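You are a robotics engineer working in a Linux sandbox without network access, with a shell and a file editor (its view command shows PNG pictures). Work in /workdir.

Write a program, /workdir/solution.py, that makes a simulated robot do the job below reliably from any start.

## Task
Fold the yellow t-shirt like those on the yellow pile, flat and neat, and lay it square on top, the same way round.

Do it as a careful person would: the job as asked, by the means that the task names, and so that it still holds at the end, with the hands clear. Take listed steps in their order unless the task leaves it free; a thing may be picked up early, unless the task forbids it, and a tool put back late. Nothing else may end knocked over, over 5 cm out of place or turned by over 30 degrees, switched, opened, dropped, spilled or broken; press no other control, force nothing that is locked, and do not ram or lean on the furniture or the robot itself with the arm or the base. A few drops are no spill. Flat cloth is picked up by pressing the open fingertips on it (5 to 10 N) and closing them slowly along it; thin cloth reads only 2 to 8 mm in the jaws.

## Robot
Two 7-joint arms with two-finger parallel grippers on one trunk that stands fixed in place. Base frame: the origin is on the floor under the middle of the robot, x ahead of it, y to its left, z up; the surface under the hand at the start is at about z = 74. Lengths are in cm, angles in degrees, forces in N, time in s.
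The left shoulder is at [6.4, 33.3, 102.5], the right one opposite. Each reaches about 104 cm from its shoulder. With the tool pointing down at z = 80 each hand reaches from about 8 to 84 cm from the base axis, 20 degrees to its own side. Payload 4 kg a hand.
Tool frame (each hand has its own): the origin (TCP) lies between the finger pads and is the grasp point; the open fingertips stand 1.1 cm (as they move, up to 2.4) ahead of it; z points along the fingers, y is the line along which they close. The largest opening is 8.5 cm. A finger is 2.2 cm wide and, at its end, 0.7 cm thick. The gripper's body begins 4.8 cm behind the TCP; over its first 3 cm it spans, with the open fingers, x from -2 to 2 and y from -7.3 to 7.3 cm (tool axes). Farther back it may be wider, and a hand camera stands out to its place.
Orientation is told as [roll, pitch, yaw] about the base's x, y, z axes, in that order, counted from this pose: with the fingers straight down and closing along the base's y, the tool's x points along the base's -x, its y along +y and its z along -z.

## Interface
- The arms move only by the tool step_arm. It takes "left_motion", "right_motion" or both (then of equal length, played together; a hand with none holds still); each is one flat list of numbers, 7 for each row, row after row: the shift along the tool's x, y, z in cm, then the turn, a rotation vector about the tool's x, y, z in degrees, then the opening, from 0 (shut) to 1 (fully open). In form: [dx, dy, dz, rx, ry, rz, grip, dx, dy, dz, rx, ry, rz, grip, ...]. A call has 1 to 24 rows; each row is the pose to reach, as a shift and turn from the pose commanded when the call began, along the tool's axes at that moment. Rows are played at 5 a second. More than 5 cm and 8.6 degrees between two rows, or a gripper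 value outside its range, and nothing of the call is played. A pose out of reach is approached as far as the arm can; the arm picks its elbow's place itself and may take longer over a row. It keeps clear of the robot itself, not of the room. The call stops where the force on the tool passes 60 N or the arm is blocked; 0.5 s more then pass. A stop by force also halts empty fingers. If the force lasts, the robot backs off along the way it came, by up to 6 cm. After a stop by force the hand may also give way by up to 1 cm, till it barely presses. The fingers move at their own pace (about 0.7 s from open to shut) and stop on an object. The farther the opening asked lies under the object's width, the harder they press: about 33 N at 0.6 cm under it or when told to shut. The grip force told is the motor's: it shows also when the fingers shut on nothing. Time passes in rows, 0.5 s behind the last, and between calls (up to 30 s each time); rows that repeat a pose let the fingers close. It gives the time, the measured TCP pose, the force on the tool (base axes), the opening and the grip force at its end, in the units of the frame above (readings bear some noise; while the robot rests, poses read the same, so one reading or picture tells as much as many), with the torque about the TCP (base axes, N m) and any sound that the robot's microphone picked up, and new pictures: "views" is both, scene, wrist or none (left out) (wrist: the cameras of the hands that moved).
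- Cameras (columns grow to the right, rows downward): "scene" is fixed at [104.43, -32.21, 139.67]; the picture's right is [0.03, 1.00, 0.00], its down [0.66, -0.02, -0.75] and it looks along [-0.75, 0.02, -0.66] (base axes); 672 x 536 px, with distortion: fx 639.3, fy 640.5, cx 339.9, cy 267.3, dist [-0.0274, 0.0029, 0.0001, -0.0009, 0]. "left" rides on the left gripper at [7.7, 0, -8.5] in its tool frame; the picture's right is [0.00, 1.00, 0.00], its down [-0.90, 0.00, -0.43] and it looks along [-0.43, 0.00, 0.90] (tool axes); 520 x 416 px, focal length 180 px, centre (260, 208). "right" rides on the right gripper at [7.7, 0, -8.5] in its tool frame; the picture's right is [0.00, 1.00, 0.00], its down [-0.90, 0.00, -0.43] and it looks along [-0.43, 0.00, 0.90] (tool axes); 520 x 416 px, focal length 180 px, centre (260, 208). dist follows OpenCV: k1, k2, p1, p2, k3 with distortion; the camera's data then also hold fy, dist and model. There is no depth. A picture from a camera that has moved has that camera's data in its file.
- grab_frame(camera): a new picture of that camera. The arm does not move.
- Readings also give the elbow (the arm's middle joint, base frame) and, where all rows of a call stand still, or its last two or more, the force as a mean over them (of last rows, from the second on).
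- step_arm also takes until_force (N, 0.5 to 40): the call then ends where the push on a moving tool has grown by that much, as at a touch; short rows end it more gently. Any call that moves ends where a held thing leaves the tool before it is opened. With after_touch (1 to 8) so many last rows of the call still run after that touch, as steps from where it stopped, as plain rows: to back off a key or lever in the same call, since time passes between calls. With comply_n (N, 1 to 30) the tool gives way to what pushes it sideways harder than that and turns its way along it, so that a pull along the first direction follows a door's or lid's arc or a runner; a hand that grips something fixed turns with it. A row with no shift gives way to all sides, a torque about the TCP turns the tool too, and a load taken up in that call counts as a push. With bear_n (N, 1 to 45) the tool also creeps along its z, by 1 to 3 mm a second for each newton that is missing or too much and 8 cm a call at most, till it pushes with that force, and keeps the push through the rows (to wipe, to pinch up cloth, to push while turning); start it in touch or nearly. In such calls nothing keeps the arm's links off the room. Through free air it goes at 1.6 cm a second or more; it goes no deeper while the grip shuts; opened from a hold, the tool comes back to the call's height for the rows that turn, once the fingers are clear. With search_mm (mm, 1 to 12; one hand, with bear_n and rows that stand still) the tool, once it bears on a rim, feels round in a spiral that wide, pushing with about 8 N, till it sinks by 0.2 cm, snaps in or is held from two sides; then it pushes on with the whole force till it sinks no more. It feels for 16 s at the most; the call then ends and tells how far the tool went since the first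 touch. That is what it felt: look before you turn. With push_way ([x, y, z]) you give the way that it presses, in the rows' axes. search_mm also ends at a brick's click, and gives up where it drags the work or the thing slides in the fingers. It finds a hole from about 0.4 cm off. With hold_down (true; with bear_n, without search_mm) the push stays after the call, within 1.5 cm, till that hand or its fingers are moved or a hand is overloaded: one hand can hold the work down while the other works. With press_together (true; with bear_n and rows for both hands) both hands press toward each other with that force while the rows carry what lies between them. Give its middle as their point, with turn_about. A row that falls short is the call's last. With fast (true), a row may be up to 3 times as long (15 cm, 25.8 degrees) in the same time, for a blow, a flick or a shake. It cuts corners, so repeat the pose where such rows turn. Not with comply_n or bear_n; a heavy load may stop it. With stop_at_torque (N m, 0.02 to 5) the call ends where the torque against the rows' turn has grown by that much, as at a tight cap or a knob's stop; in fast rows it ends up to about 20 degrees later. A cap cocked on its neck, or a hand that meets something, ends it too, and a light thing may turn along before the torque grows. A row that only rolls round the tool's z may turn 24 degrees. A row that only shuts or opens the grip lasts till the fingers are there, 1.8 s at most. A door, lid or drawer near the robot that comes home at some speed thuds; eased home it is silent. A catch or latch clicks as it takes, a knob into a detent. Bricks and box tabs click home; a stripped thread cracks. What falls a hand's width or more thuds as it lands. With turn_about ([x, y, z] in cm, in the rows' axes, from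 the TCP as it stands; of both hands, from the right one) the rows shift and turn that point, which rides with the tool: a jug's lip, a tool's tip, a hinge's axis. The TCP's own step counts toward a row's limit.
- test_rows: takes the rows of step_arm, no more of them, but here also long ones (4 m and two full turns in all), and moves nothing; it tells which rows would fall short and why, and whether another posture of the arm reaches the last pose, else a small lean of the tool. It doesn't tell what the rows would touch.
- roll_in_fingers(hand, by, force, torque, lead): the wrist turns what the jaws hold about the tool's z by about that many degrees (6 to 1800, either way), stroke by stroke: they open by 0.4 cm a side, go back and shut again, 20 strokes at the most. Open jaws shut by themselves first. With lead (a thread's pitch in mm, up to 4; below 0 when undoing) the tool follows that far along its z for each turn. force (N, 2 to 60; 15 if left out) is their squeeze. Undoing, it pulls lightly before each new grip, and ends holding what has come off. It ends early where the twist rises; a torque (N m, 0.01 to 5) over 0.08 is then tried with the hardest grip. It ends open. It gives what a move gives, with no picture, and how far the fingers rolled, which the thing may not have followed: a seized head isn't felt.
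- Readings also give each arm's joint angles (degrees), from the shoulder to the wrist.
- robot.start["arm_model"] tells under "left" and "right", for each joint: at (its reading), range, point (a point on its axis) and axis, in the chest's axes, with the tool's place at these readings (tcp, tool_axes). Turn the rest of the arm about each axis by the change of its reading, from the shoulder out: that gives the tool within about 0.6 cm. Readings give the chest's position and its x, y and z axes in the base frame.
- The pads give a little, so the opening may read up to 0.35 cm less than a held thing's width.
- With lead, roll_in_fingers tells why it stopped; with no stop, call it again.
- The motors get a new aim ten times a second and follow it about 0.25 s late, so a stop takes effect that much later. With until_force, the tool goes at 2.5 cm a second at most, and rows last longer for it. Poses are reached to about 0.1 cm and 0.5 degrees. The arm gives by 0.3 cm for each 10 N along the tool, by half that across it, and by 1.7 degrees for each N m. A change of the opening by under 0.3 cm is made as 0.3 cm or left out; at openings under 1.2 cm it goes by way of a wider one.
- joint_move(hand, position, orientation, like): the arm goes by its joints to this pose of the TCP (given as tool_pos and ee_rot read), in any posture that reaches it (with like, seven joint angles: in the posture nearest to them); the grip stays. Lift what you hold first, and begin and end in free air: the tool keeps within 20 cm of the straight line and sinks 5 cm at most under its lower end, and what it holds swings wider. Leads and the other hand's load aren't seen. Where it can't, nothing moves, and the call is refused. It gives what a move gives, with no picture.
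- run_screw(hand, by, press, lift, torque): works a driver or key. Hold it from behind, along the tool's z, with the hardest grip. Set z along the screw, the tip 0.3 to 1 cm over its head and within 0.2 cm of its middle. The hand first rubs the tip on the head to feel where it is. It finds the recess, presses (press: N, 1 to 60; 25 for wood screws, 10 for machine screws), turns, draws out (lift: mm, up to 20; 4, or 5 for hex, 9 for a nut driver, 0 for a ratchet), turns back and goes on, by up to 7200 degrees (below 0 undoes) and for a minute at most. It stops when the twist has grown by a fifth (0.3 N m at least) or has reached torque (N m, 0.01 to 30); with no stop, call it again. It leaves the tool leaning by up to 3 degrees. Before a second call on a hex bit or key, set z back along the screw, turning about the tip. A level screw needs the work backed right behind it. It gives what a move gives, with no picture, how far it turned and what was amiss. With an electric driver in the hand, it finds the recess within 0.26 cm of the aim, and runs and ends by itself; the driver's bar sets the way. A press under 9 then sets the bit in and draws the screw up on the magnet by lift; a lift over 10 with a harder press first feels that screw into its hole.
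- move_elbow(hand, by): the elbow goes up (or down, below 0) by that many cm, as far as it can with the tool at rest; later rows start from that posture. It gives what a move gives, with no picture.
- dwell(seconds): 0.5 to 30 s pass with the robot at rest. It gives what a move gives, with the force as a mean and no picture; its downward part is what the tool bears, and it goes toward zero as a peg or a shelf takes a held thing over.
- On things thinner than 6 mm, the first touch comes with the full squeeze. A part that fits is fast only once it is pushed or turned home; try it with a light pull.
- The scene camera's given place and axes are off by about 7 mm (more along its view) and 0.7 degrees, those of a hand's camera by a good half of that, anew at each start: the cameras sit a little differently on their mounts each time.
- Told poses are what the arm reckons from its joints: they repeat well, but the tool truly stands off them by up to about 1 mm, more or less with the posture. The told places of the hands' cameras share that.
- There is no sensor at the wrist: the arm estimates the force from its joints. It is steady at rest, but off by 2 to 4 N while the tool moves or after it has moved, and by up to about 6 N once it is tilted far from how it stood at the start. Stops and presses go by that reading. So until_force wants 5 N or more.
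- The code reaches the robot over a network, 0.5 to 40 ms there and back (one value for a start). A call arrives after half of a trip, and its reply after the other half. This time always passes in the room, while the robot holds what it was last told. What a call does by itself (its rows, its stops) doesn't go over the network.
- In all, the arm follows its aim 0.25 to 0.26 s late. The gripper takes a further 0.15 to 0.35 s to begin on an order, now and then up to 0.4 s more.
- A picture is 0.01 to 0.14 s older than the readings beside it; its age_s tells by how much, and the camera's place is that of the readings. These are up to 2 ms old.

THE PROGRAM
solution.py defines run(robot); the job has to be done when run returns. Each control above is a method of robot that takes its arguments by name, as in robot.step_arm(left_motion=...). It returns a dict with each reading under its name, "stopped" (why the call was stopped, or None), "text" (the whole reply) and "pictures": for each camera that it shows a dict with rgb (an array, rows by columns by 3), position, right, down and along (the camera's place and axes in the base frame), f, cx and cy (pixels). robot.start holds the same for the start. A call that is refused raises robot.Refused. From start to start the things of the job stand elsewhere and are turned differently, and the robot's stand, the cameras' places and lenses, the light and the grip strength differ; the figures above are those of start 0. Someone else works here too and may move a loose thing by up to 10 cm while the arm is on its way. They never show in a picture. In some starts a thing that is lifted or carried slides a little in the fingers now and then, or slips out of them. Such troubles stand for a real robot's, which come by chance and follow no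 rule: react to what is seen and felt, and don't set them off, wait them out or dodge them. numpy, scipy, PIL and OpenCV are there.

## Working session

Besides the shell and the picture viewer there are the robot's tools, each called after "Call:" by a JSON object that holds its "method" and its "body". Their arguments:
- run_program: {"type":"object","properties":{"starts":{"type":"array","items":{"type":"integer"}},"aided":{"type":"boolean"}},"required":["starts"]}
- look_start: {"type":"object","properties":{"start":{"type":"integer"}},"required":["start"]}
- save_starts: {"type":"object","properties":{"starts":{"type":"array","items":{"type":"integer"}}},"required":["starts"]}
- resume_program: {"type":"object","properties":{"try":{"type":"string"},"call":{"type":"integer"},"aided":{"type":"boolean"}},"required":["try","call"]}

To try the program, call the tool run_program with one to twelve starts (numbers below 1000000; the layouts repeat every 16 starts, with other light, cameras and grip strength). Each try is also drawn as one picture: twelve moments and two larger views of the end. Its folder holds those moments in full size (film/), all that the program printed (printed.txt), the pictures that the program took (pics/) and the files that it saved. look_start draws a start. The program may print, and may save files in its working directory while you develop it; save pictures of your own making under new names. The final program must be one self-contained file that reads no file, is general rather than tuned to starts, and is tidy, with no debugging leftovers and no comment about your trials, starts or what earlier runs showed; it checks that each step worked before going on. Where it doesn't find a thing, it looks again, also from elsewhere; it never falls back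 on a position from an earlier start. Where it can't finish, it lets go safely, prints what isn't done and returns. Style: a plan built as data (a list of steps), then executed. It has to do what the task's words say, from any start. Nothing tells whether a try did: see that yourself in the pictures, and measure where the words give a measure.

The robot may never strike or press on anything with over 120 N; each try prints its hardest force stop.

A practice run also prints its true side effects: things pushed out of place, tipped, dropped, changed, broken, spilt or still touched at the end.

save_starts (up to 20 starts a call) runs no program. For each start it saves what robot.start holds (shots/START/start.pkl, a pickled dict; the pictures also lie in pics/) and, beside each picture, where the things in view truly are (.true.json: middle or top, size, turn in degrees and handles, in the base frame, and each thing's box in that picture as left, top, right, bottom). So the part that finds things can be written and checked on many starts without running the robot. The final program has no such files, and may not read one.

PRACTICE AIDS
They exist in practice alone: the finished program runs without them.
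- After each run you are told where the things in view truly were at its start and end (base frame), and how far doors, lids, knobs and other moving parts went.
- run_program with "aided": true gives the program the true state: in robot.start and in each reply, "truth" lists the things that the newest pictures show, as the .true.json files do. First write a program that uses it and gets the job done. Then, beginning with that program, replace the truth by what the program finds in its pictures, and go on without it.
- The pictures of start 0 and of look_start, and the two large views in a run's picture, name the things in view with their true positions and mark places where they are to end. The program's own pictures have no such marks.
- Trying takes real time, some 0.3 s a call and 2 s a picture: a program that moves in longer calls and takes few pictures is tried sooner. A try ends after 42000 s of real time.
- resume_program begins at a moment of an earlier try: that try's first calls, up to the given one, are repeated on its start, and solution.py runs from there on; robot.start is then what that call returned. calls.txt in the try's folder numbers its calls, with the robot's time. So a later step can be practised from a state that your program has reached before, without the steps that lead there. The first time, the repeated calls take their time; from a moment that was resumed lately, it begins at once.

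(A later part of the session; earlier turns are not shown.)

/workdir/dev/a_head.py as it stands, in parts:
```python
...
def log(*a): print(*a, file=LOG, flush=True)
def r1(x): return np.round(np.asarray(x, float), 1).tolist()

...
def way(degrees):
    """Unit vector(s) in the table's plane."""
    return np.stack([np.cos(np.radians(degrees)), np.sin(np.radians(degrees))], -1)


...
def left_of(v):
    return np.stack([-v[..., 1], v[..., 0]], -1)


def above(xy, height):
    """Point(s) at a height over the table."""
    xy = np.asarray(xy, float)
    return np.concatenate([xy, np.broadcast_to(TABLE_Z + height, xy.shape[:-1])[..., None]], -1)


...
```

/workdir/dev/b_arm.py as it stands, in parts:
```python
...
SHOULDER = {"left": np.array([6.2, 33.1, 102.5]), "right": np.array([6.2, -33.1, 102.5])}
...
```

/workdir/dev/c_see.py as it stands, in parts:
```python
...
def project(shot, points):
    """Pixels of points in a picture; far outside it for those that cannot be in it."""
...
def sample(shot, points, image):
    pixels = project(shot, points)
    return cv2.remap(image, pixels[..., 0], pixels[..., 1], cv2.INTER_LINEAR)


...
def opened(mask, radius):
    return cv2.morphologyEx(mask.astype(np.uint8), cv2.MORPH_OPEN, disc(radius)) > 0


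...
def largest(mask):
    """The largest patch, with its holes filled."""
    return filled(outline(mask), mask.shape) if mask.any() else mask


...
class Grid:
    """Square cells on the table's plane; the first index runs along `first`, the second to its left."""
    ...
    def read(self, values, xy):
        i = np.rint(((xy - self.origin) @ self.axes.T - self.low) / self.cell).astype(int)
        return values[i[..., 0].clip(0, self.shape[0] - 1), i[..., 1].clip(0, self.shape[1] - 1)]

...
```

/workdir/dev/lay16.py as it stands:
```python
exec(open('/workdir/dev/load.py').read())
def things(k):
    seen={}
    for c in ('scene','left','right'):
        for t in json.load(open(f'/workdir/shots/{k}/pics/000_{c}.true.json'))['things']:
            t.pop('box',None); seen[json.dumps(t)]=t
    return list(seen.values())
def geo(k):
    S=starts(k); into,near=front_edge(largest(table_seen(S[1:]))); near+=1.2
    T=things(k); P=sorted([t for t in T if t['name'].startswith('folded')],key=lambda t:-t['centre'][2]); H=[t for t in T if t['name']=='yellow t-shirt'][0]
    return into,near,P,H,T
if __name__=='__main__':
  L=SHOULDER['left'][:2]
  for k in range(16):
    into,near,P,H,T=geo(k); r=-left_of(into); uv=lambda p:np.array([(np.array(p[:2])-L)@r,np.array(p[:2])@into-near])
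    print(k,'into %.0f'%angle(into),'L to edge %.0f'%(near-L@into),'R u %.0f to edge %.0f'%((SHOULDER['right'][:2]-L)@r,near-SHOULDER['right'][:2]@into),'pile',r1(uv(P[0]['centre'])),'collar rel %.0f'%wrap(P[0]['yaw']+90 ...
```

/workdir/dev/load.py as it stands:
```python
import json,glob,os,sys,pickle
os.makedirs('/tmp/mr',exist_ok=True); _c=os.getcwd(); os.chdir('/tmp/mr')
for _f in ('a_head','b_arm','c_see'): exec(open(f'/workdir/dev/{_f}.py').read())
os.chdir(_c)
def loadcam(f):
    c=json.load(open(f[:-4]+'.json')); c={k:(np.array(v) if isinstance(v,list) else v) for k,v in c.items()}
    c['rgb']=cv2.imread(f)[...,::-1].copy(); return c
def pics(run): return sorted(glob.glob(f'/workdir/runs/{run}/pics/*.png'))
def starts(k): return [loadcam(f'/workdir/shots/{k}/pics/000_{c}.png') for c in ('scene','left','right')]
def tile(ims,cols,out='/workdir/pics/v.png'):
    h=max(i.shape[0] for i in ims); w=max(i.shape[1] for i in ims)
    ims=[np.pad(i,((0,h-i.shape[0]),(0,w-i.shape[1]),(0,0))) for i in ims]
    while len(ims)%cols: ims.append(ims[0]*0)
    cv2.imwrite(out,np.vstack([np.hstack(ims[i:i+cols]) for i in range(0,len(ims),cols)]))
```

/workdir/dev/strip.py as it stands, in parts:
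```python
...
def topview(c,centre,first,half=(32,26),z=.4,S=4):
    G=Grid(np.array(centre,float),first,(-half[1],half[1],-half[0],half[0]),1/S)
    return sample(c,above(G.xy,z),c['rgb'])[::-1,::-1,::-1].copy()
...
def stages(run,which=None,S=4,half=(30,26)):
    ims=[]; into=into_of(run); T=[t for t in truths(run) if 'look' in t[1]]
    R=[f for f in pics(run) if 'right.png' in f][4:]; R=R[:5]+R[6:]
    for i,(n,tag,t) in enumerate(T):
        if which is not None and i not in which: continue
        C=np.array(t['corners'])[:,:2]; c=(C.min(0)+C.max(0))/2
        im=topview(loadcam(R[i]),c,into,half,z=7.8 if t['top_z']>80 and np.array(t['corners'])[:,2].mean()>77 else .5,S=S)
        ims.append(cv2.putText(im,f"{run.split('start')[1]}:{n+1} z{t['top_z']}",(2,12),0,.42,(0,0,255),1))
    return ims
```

View /workdir/pics/v.png

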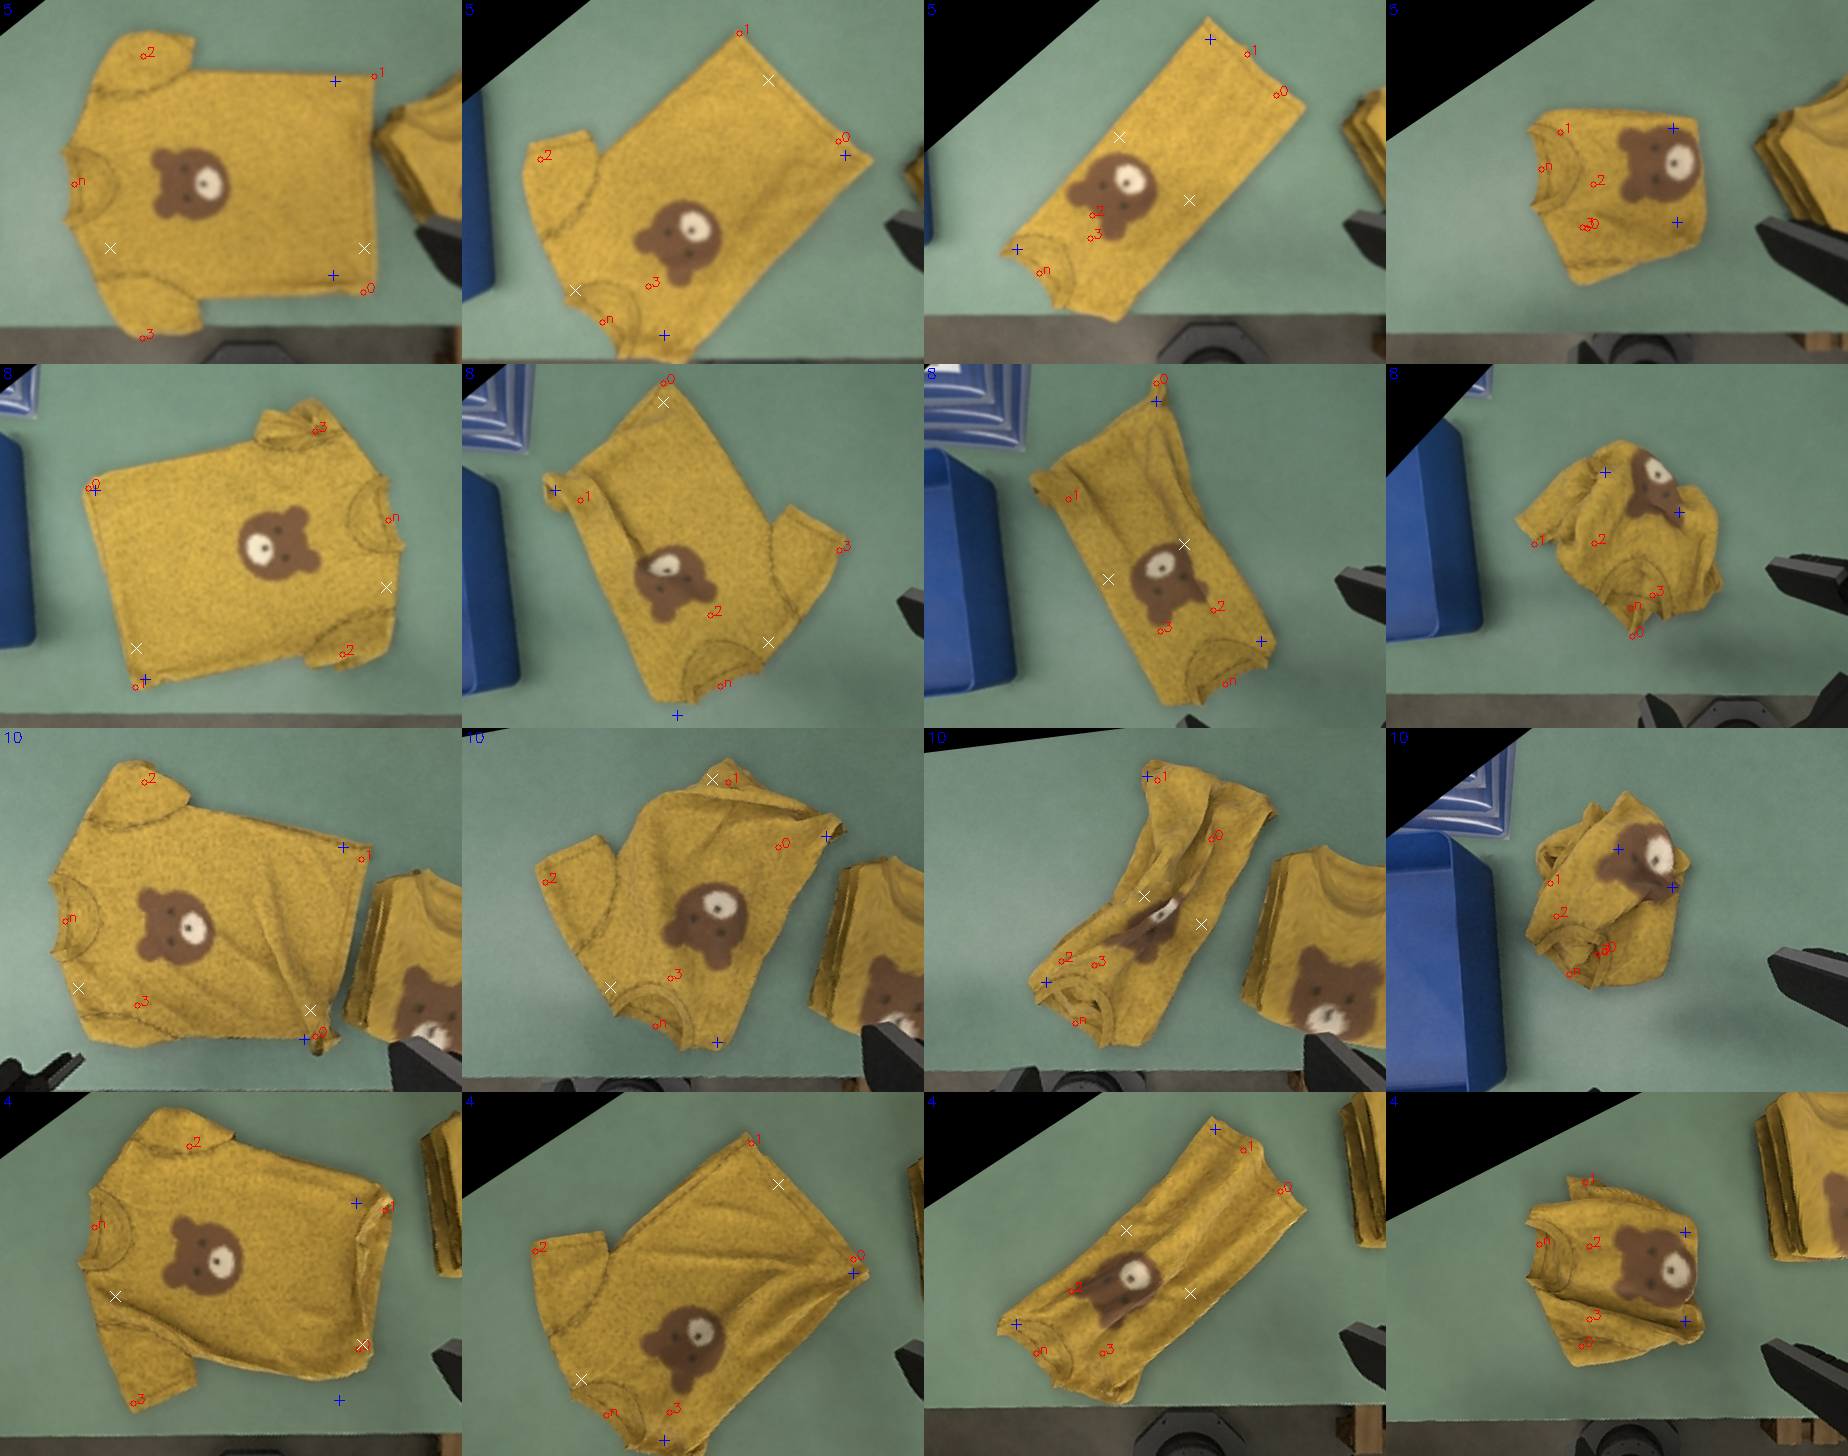

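```bash
cd /workdir
grep -n "bear_n" -r dev/*.py dev/old | head; sed -n 5,40p runs/005_start5/calls.txt | tr '\n' ';'; cat > /tmp/t.py <<'EOF'
exec(open('/workdir/dev/lay16.py').read().split("if __name__")[0])
ims=[]
for k in (0,1,2,3,4,5,6,8,9,10,13,15):
    run=f'005_start{k}'; into,near,P,H,T=geo(k); r=-left_of(into); L=SHOULDER['left'][:2]
    foot=L+into*(near-L@into); c=foot+r*35+into*28
    F=pics(run); R=loadcam([f for f in F if 'right.png' in f][1]); Lc=loadcam([f for f in F if 'left.png' in f][1])
    G=Grid(c,into,(-38,42,-70,70),1/3.3)
    a=sample(R,above(G.xy,0),R['rgb']); b=sample(Lc,above(G.xy,0),Lc['rgb'])
    im=np.where((a.sum(-1)>0)[...,None]&((G.xy-L)@r>5)[...,None],a,b)[...,::-1].copy()
    d=np.linalg.norm(G.xy-L,axis=-1); im[np.abs(d-95)<.2]=(0,0,255); im[np.abs(d-104)<.2]=(255,0,0); im[np.abs((G.xy-L)@r)<.2]=255
    ims.append(cv2.putText(im[::-1,::-1].copy(),str(k),(2,14),0,.5,(255,255,255),1))
tile(ims,4)
EOF
python3 /tmp/t.py
```

```text
5 4.6 s grab_frame;6 6.0 s step_arm;7 6.9 s step_arm;8 9.1 s step_arm;9 11.4 s step_arm;10 16.8 s step_arm;11 19.9 s step_arm;12 19.9 s grab_frame;13 19.9 s grab_frame;14 21.2 s step_arm;15 22.1 s step_arm;16 23.7 s step_arm;17 34.5 s step_arm;18 40.0 s step_arm;19 42.1 s step_arm;20 44.8 s step_arm;21 46.8 s step_arm;22 46.8 s grab_frame;23 47.9 s step_arm;24 49.5 s step_arm;25 51.1 s step_arm;26 53.9 s step_arm;27 59.7 s step_arm;28 63.8 s step_arm;29 66.7 s step_arm;30 69.2 s step_arm;31 69.2 s grab_frame;32 69.2 s grab_frame;33 71.5 s step_arm;34 72.6 s step_arm;35 74.3 s step_arm;36 80.8 s step_arm;37 86.5 s step_arm;38 89.2 s step_arm;39 91.2 s step_arm;40 94.6 s step_arm;
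```

View /workdir/pics/v.png

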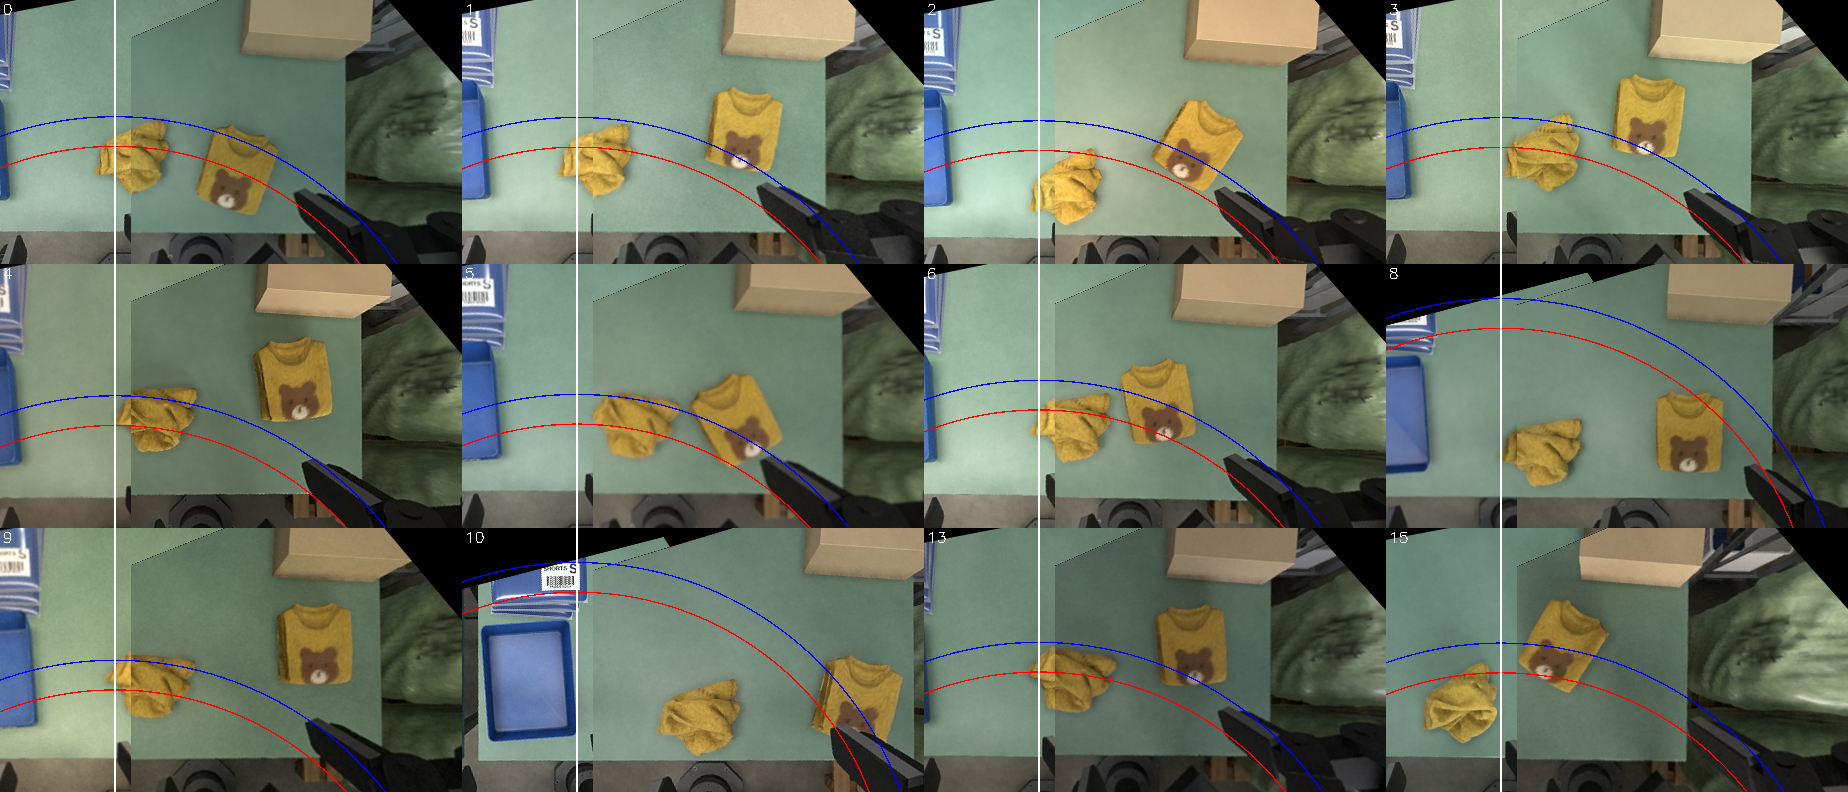

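```bash
cd /workdir; cat > /tmp/t.py <<'EOF'
exec(open('/workdir/dev/lay16.py').read().split("if __name__")[0])
s=pickle.load(open('shots/0/start.pkl','rb')); print(s['arm_model']['right']['range'], s.keys())
for k in (0,1,2,3,4,5,6,8,9,10,13,15):
    lg=open(f'runs/005_start{k}/log.txt').read().split('\n'); into,near,P,H,T=geo(k)
    tip=[l for l in lg if l.startswith('   tip')][0]; pl=[l for l in lg if l.startswith('   pile')]
    print(k,H['neck'],tip.split('neck')[1],P[0]['centre'],pl[0].split("'centre': ")[1][:20] if pl else None, [l.split('width')[1] for l in lg if 'pinch' in l])
print({t['name'] for k in range(16) for t in things(k)})
EOF
python3 /tmp/t.py; grep -A3 "first side\|laid" runs/005_start8/log.txt | cut -c1-120 | sed -n 14,26p; cat runs/005_start0/printed.txt | head
```

```text
[[-175.0, 175.0], [-126.0, 126.0], [-175.0, 175.0], [2.0, 145.0], [-175.0, 175.0], [-117.0, 117.0], [-175.0, 175.0]] dict_keys(['stopped', 'text', 'clock', 'left_tool_pos', 'left_ee_rot', 'left_force', 'left_torque', 'left_width', 'left_grasp_force', 'left_joint angles', 'left_elbow', 'right_tool_pos', 'right_ee_rot', 'right_force', 'right_torque', 'right_width', 'right_grasp_force', 'right_joint angles', 'right_elbow', 'chest position', 'chest axes', 'pictures', 'arm_model'])
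0 [73.7, -28.0, 74.1]  [73.7, -28.0, 74.1] [43.2, -55.8, 79.2] None [' 0.57', ' 0.52', ' 0.23']
1 [73.8, -26.8, 74.1]  [73.8, -26.8, 74.1] [42.7, -72.1, 79.2] [42.7, -72.1, 79.2], [' 0.19', ' 0.25', ' 0.25', ' 0.4', ' 0.31', ' 0.37', ' 0.56', ' 0.31', ' 0.53', ' 0.65']
2 [66.1, -22.9, 74.1]  [66.1, -22.9, 74.1] [42.4, -68.7, 79.2] [42.4, -68.7, 79.2], [' 0.0', ' 0.57', ' 0.15', ' 0.49', ' 0.19', ' 0.27', ' 0.19', ' 0.27', ' 0.19', ' 0.27', ' 0.84']
3 [68.6, -32.2, 74.1]  [68.6, -32.2, 74.1] [50.3, -70.9, 79.2] [50.3, -70.9, 79.2], [' 0.2', ' 0.2', ' 0.24', ' 0.44', ' 0.4', ' 0.44', ' 0.33', ' 0.4', ' 0.77', ' 0.73']
4 [74.9, -40.0, 74.1]  [74.9, -40.0, 74.1] [45.0, -80.5, 79.2] [45.0, -80.5, 79.2], [' 0.61', ' 0.22', ' 0.72', ' 0.5', ' 0.47', ' 0.22', ' 0.4', ' 0.43', ' 0.29', ' 0.83']
5 [70.9, -44.1, 74.1]  [70.9, -44.1, 74.1] [41.3, -68.4, 79.2] [41.3, -68.4, 79.2], [' 0.29', ' 0.38', ' 0.19', ' 0.38', ' 0.45', ' 0.19', ' 0.38', ' 0.61', ' 0.58', ' 0.7']
6 [72.5, -30.5, 74.1]  [72.5, -30.5, 74.1] [51.9, -60.5, 79.2] None [' 0.62', ' 0.51', ' 0.7']
8 [65.6, 31.9, 74.1]  [65.6, 31.9, 74.1] [70.5, -21.8, 79.2] [70.5, -21.8, 79.2], [' 0.64', ' 0.48', ' 0.55', ' 0.37', ' 0.39', ' 0.28', ' 0.28', ' 0.44', ' 0.69', ' 0.85']
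9 [76.7, -39.8, 74.1]  [76.7, -39.8, 74.1] [41.1, -84.2, 79.2] None [' 0.64', ' 0.52', ' 0.64']
10 [62.7, 5.0, 74.1]  [62.7, 5.0, 74.1] [67.7, -48.5, 79.2] [67.7, -48.5, 79.2], [' 0.62', ' 0.59', ' 0.16', ' 0.23', ' 0.27', ' 0.27', ' 0.2', ' 0.23', ' 0.59', ' 0.35']
13 [74.9, -36.0, 74.1]  [74.9, -36.0, 74.1] [46.8, -70.9, 79.2] [46.8, -70.9, 79.2], [' 0.45', ' 0.19', ' 0.24', ' 0.64', ' 0.24', ' 0.29', ' 0.45', ' 0.32', ' 0.48', ' 0.51']
15 [80.5, -8.6, 74.1]  [80.5, -8.6, 74.1] [65.9, -53.1, 79.2] None [' 0.17']
{'folded yellow t-shirt', 'yellow t-shirt'}
[30] look t=68.8 
--
[36] first side t=81.0 
    l: [60.0, 39.2, 74.4] head -74 lean 0 F[0.7, -0.1, 6.1] w0.37 q[-12, 50, -9, 85, 9, 45, 74] 
    r: [69.0, 3.6, 74.5] head 100 lean 10 F[2.2, -2.3, 6.6] w0.39 q[18, 78, -43, 29, 33, 76, 65]
   place cost 9.9 turn -75 A [87.5, 50.0] e -151
[38] laid t=88.7 
    l: [87.5, 49.9, 76.1] head -33 lean 34 F[-0.7, -4.2, 3.8] w0.32 q[-26, 78, -19, 28, -12, 56, 64] 
    r: [55.5, 32.1, 75.6] head 28 lean 22 F[1.5, -2.6, 0.3] w0.37 q[53, 74, -18, 31, 32, 58, -40]
[40] look t=94.5 
--
[47] laid t=105.0 
    l: [100.0, 35.0, 75.7] head 1 lean 44 F[-0.4, 1.0, 0.3] w0.28 q[0, 79, 4, 30, -6, 26, 3] 
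failed RuntimeError('stopped')
```

```bash
cd /workdir; python3 -c "
exec(open('dev/load.py').read())
ims=[]
for k in (3,9,15,0,8,10):
    c=loadcam([f for f in pics(f'005_start{k}') if 'right.png' in f][1]); ims.append(c['rgb'][:300,:,::-1])
    print(k,c['position'],c['along'])
tile(ims,3)
"
```

```text
3 [ 55.22 -52.58 128.04] [-0.2175  0.0844 -0.9724]
9 [ 57.52 -55.9  127.95] [-0.2127  0.0951 -0.9725]
15 [ 54.84 -51.95 128.02] [-0.2177  0.0826 -0.9725]
0 [ 54.72 -52.5  127.99] [-0.2164  0.0851 -0.9726]
8 [ 71.   -13.28 128.03] [-0.125  -0.0354 -0.9915]
10 [ 70.05 -14.43 128.11] [-0.1263 -0.0382 -0.9913]
```

View /workdir/pics/v.png

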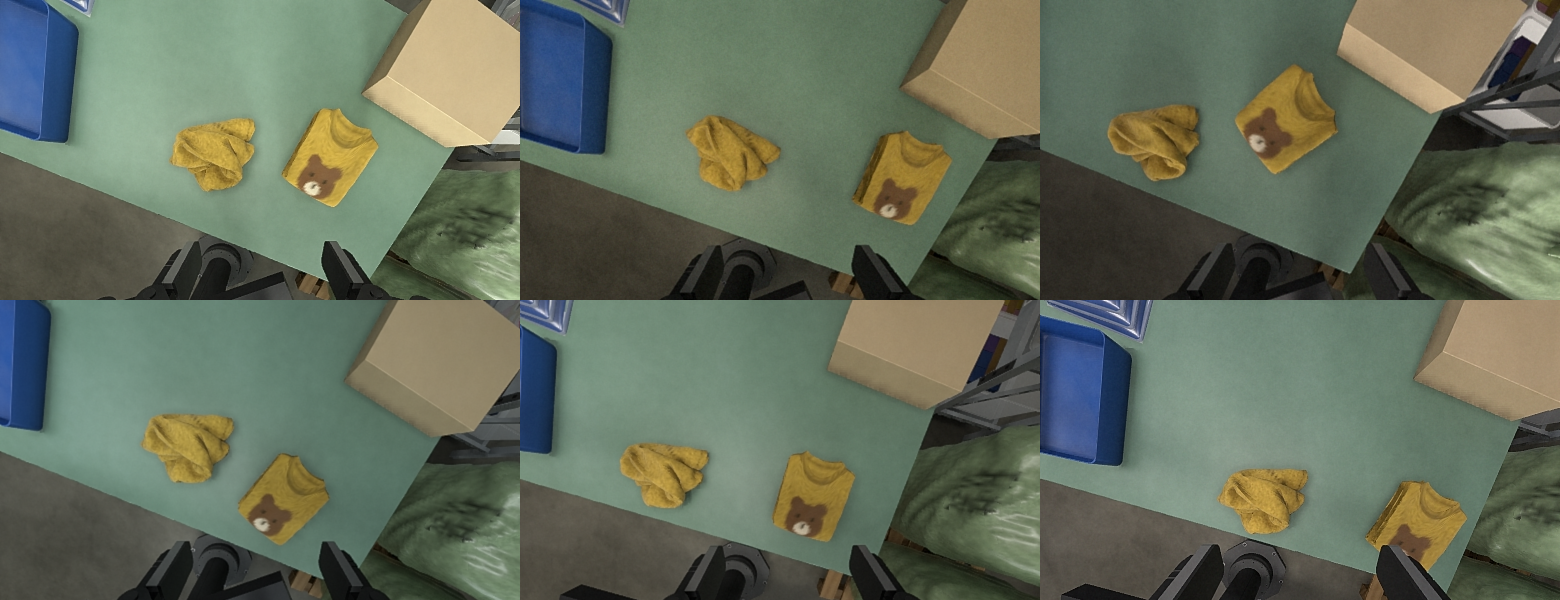

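```bash
cd /workdir; cat > /tmp/t.py <<'EOF'
exec(open('/workdir/dev/lay16.py').read().split("if __name__")[0])
def ray(c,u,v): return c['along']+(u-c['cx'])/c['f']*c['right']+(v-c['cy'])/c['f']*c['down']
def hit(c,u,v,z): d=ray(c,u,v); return c['position']+d*(z-c['position'][2])/d[2]
for k,bot,top in ((3,[(363,95),(446,147)],[(388,77),(492,143)]),(9,[(381,88),(470,138)],[(410,67),(519,131)]),(15,[(297,53),(392,113)],[(306,21),(422,98)])):
    c=loadcam([f for f in pics(f'005_start{k}') if 'right.png' in f][1]); into,near,P,H,T=geo(k); r=-left_of(into); L=SHOULDER['left'][:2]
    uv=lambda p:np.array([(np.array(p[:2])-L)@r,np.array(p[:2])@into-near])
    for b,t in zip(bot,top):
        B=hit(c,*b,74); zs=np.arange(76,100,.2); z=zs[np.argmin([np.linalg.norm(hit(c,*t,z)[:2]-B[:2]) for z in zs])]
        print(k,r1(uv(B)),z-74,'pile',r1(uv(P[0]['centre'])))
EOF
python3 /tmp/t.py; ls runs/005_start5/film; python3 -c "
exec(open('dev/load.py').read())
ims=[cv2.imread(f'/workdir/shots/{k}/pics/000_scene.png')[:330,:420] for k in (0,5,6,8,12,15)]
tile(ims,3)"
```

```text
3 [45.1, 52.7] 9.80000000000011 pile [43.3, 34.5]
3 [73.7, 50.5] 10.40000000000012 pile [43.3, 34.5]
9 [48.3, 55.4] 9.80000000000011 pile [57.3, 33.9]
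9 [78.0, 53.7] 9.80000000000011 pile [57.3, 33.9]
15 [24.5, 54.6] 10.40000000000012 pile [19.6, 34.0]
15 [54.6, 52.2] 9.600000000000108 pile [19.6, 34.0]
00_0s.png
01_11s.png
02_22s.png
03_40s.png
04_54s.png
05_67s.png
06_86s.png
07_100s.png
08_114s.png
09_128s.png
10_147s.png
11_158s.png
```

View /workdir/pics/v.png

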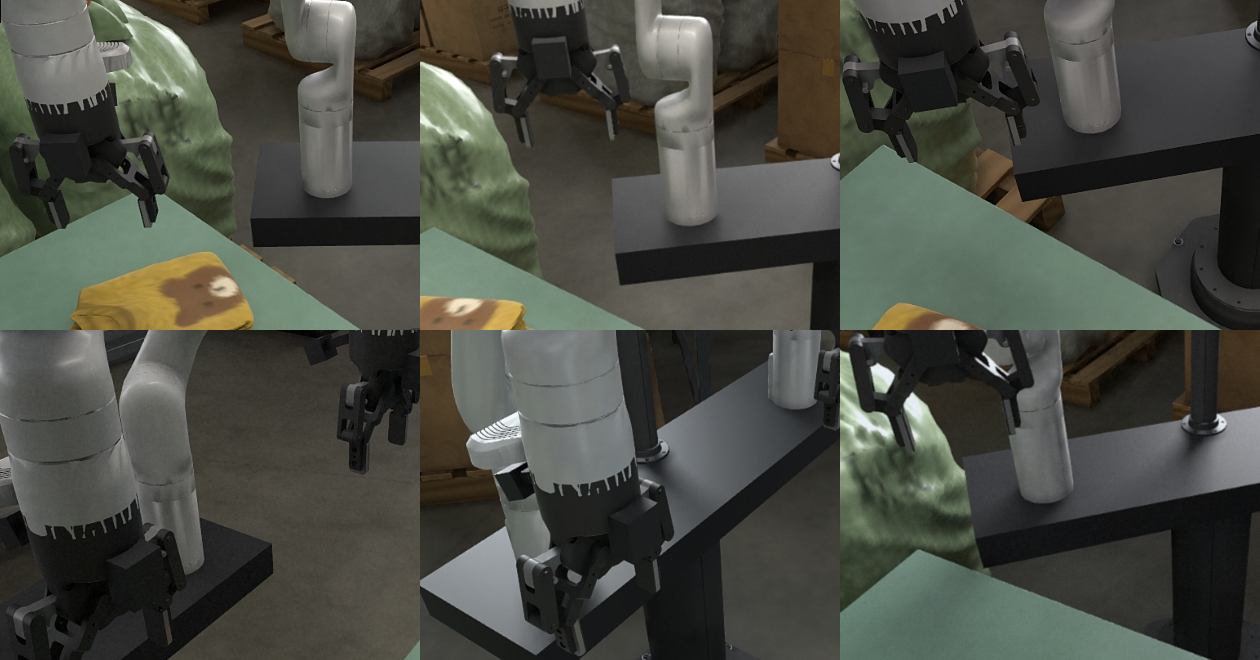

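```bash
cd /workdir; cat > /tmp/t.py <<'EOF'
exec(open('/workdir/dev/lay16.py').read().split("if __name__")[0])
def stat(c,pts):
    u=project(c,pts); ok=(u[:,0]>2)&(u[:,0]<517)&(u[:,1]>2)&(u[:,1]<400)
    if ok.mean()<.5: return 'none'
    v=sample(c,pts[ok][None],cv2.GaussianBlur(c['rgb'].astype(np.float32),(0,0),.7))[0]; r,g,b=v.T
    f=lambda x:'%.2f-%.2f'%tuple(np.percentile(x,[5,95]))
    return f"r{np.median(r):.0f} s{f((r-b)/r)} h{f((r-g)/(r-b+1))}"
for k in (0,1,2,3,4,5,6,8,9,10,13,15):
    c=loadcam([f for f in pics(f'005_start{k}') if 'right.png' in f][1]); into,near,P,H,T=geo(k); r=-left_of(into); L=SHOULDER['left'][:2]
    p=P[0]; ex=way(p['yaw']); ey=left_of(ex); o=np.array(p['centre'][:2]); g=np.random.default_rng(0).uniform(-1,1,(200,2))
    at=lambda x,y,sx,sy: above(o+(x+sx*g[:,:1])*ex+(y+sy*g[:,1:])*ey,6.2)
    rgb=c['rgb'].astype(float); R,G_,B=rgb.transpose(2,0,1); m=largest(opened((R>1.08*G_)&((R-B)/(R+1)>.2)&((R-B)/(R+1)<.5)&(R>70),4)); v=rgb[m]; s=(v[:,0]-v[:,2])/v[:,0]; h=(v[:,0]-v[:,1])/(v[:,0]-v[:,2]+1)
    print(k,'yellow',stat(c,at(0,3,7,2)),'| bear',stat(c,at(0,-3.8,3,.7)),'| muzzle',stat(c,at(0,-9.3,1,.5)),'| box s %.2f-%.2f h %.2f-%.2f'%(*np.percentile(s,[5,98]),*np.percentile(h,[5,95])))
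ims=[]
for k in (0,1,2,3,4,5,6,8,9,10,13,15):
    c=loadcam([f for f in pics(f'005_start{k}') if 'right.png' in f][1]); p=geo(k)[2][0]
    im=topview(c,p['centre'][:2],way(p['yaw']+90),(15,16),z=6.2,S=10) if 0 else None
    G=Grid(np.array(p['centre'][:2]),way(p['yaw']+90),(-16,16,-15,15),.1); im=sample(c,above(G.xy,6.2),c['rgb'])[::-1,::-1,::-1].copy()
    cv2.rectangle(im,(150-95,160-115),(150+95,160+115),(255,0,0)); ims.append(im)
tile(ims,6)
EOF
python3 /tmp/t.py
```

```text
0 yellow r135 s0.61-0.65 h0.23-0.25 | bear r94 s0.46-0.53 h0.41-0.50 | muzzle r174 s0.15-0.21 h0.19-0.33 | box s 0.27-0.29 h 0.27-0.31
1 yellow r208 s0.61-0.65 h0.26-0.29 | bear r130 s0.48-0.53 h0.48-0.54 | muzzle r227 s0.19-0.29 h0.33-0.44 | box s 0.29-0.33 h 0.30-0.42
2 yellow r208 s0.66-0.70 h0.32-0.33 | bear r136 s0.56-0.63 h0.46-0.56 | muzzle r226 s0.28-0.38 h0.41-0.48 | box s 0.26-0.29 h 0.36-0.42
3 yellow r198 s0.63-0.67 h0.24-0.25 | bear r133 s0.51-0.58 h0.39-0.50 | muzzle r214 s0.20-0.28 h0.20-0.27 | box s 0.30-0.35 h 0.26-0.34
4 yellow r160 s0.66-0.70 h0.29-0.33 | bear r104 s0.54-0.56 h0.51-0.54 | muzzle r185 s0.25-0.32 h0.35-0.38 | box s 0.35-0.39 h 0.35-0.40
5 yellow r174 s0.64-0.67 h0.29-0.32 | bear r109 s0.51-0.54 h0.51-0.55 | muzzle r203 s0.23-0.27 h0.37-0.40 | box s 0.33-0.36 h 0.33-0.42
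6 yellow r174 s0.64-0.68 h0.28-0.31 | bear r106 s0.51-0.58 h0.48-0.55 | muzzle r191 s0.22-0.30 h0.36-0.40 | box s 0.33-0.35 h 0.33-0.41
8 yellow r150 s0.64-0.68 h0.26-0.30 | bear r88 s0.51-0.55 h0.50-0.53 | muzzle r174 s0.20-0.25 h0.32-0.34 | box s 0.31-0.33 h 0.29-0.39
9 yellow r153 s0.66-0.70 h0.27-0.31 | bear r98 s0.53-0.57 h0.48-0.52 | muzzle r172 s0.26-0.32 h0.31-0.34 | box s 0.36-0.41 h 0.29-0.38
10 yellow r164 s0.61-0.65 h0.28-0.32 | bear r100 s0.48-0.50 h0.53-0.56 | muzzle r84 s0.00-0.02 h0.01-0.68 | box s 0.30-0.33 h 0.34-0.44
13 yellow r127 s0.63-0.67 h0.30-0.33 | bear r77 s0.49-0.53 h0.53-0.56 | muzzle r146 s0.19-0.22 h0.41-0.46 | box s 0.26-0.34 h 0.39-0.45
15 yellow r146 s0.65-0.69 h0.28-0.32 | bear r99 s0.51-0.56 h0.51-0.56 | muzzle r172 s0.22-0.27 h0.36-0.43 | box s 0.31-0.35 h 0.37-0.43
```

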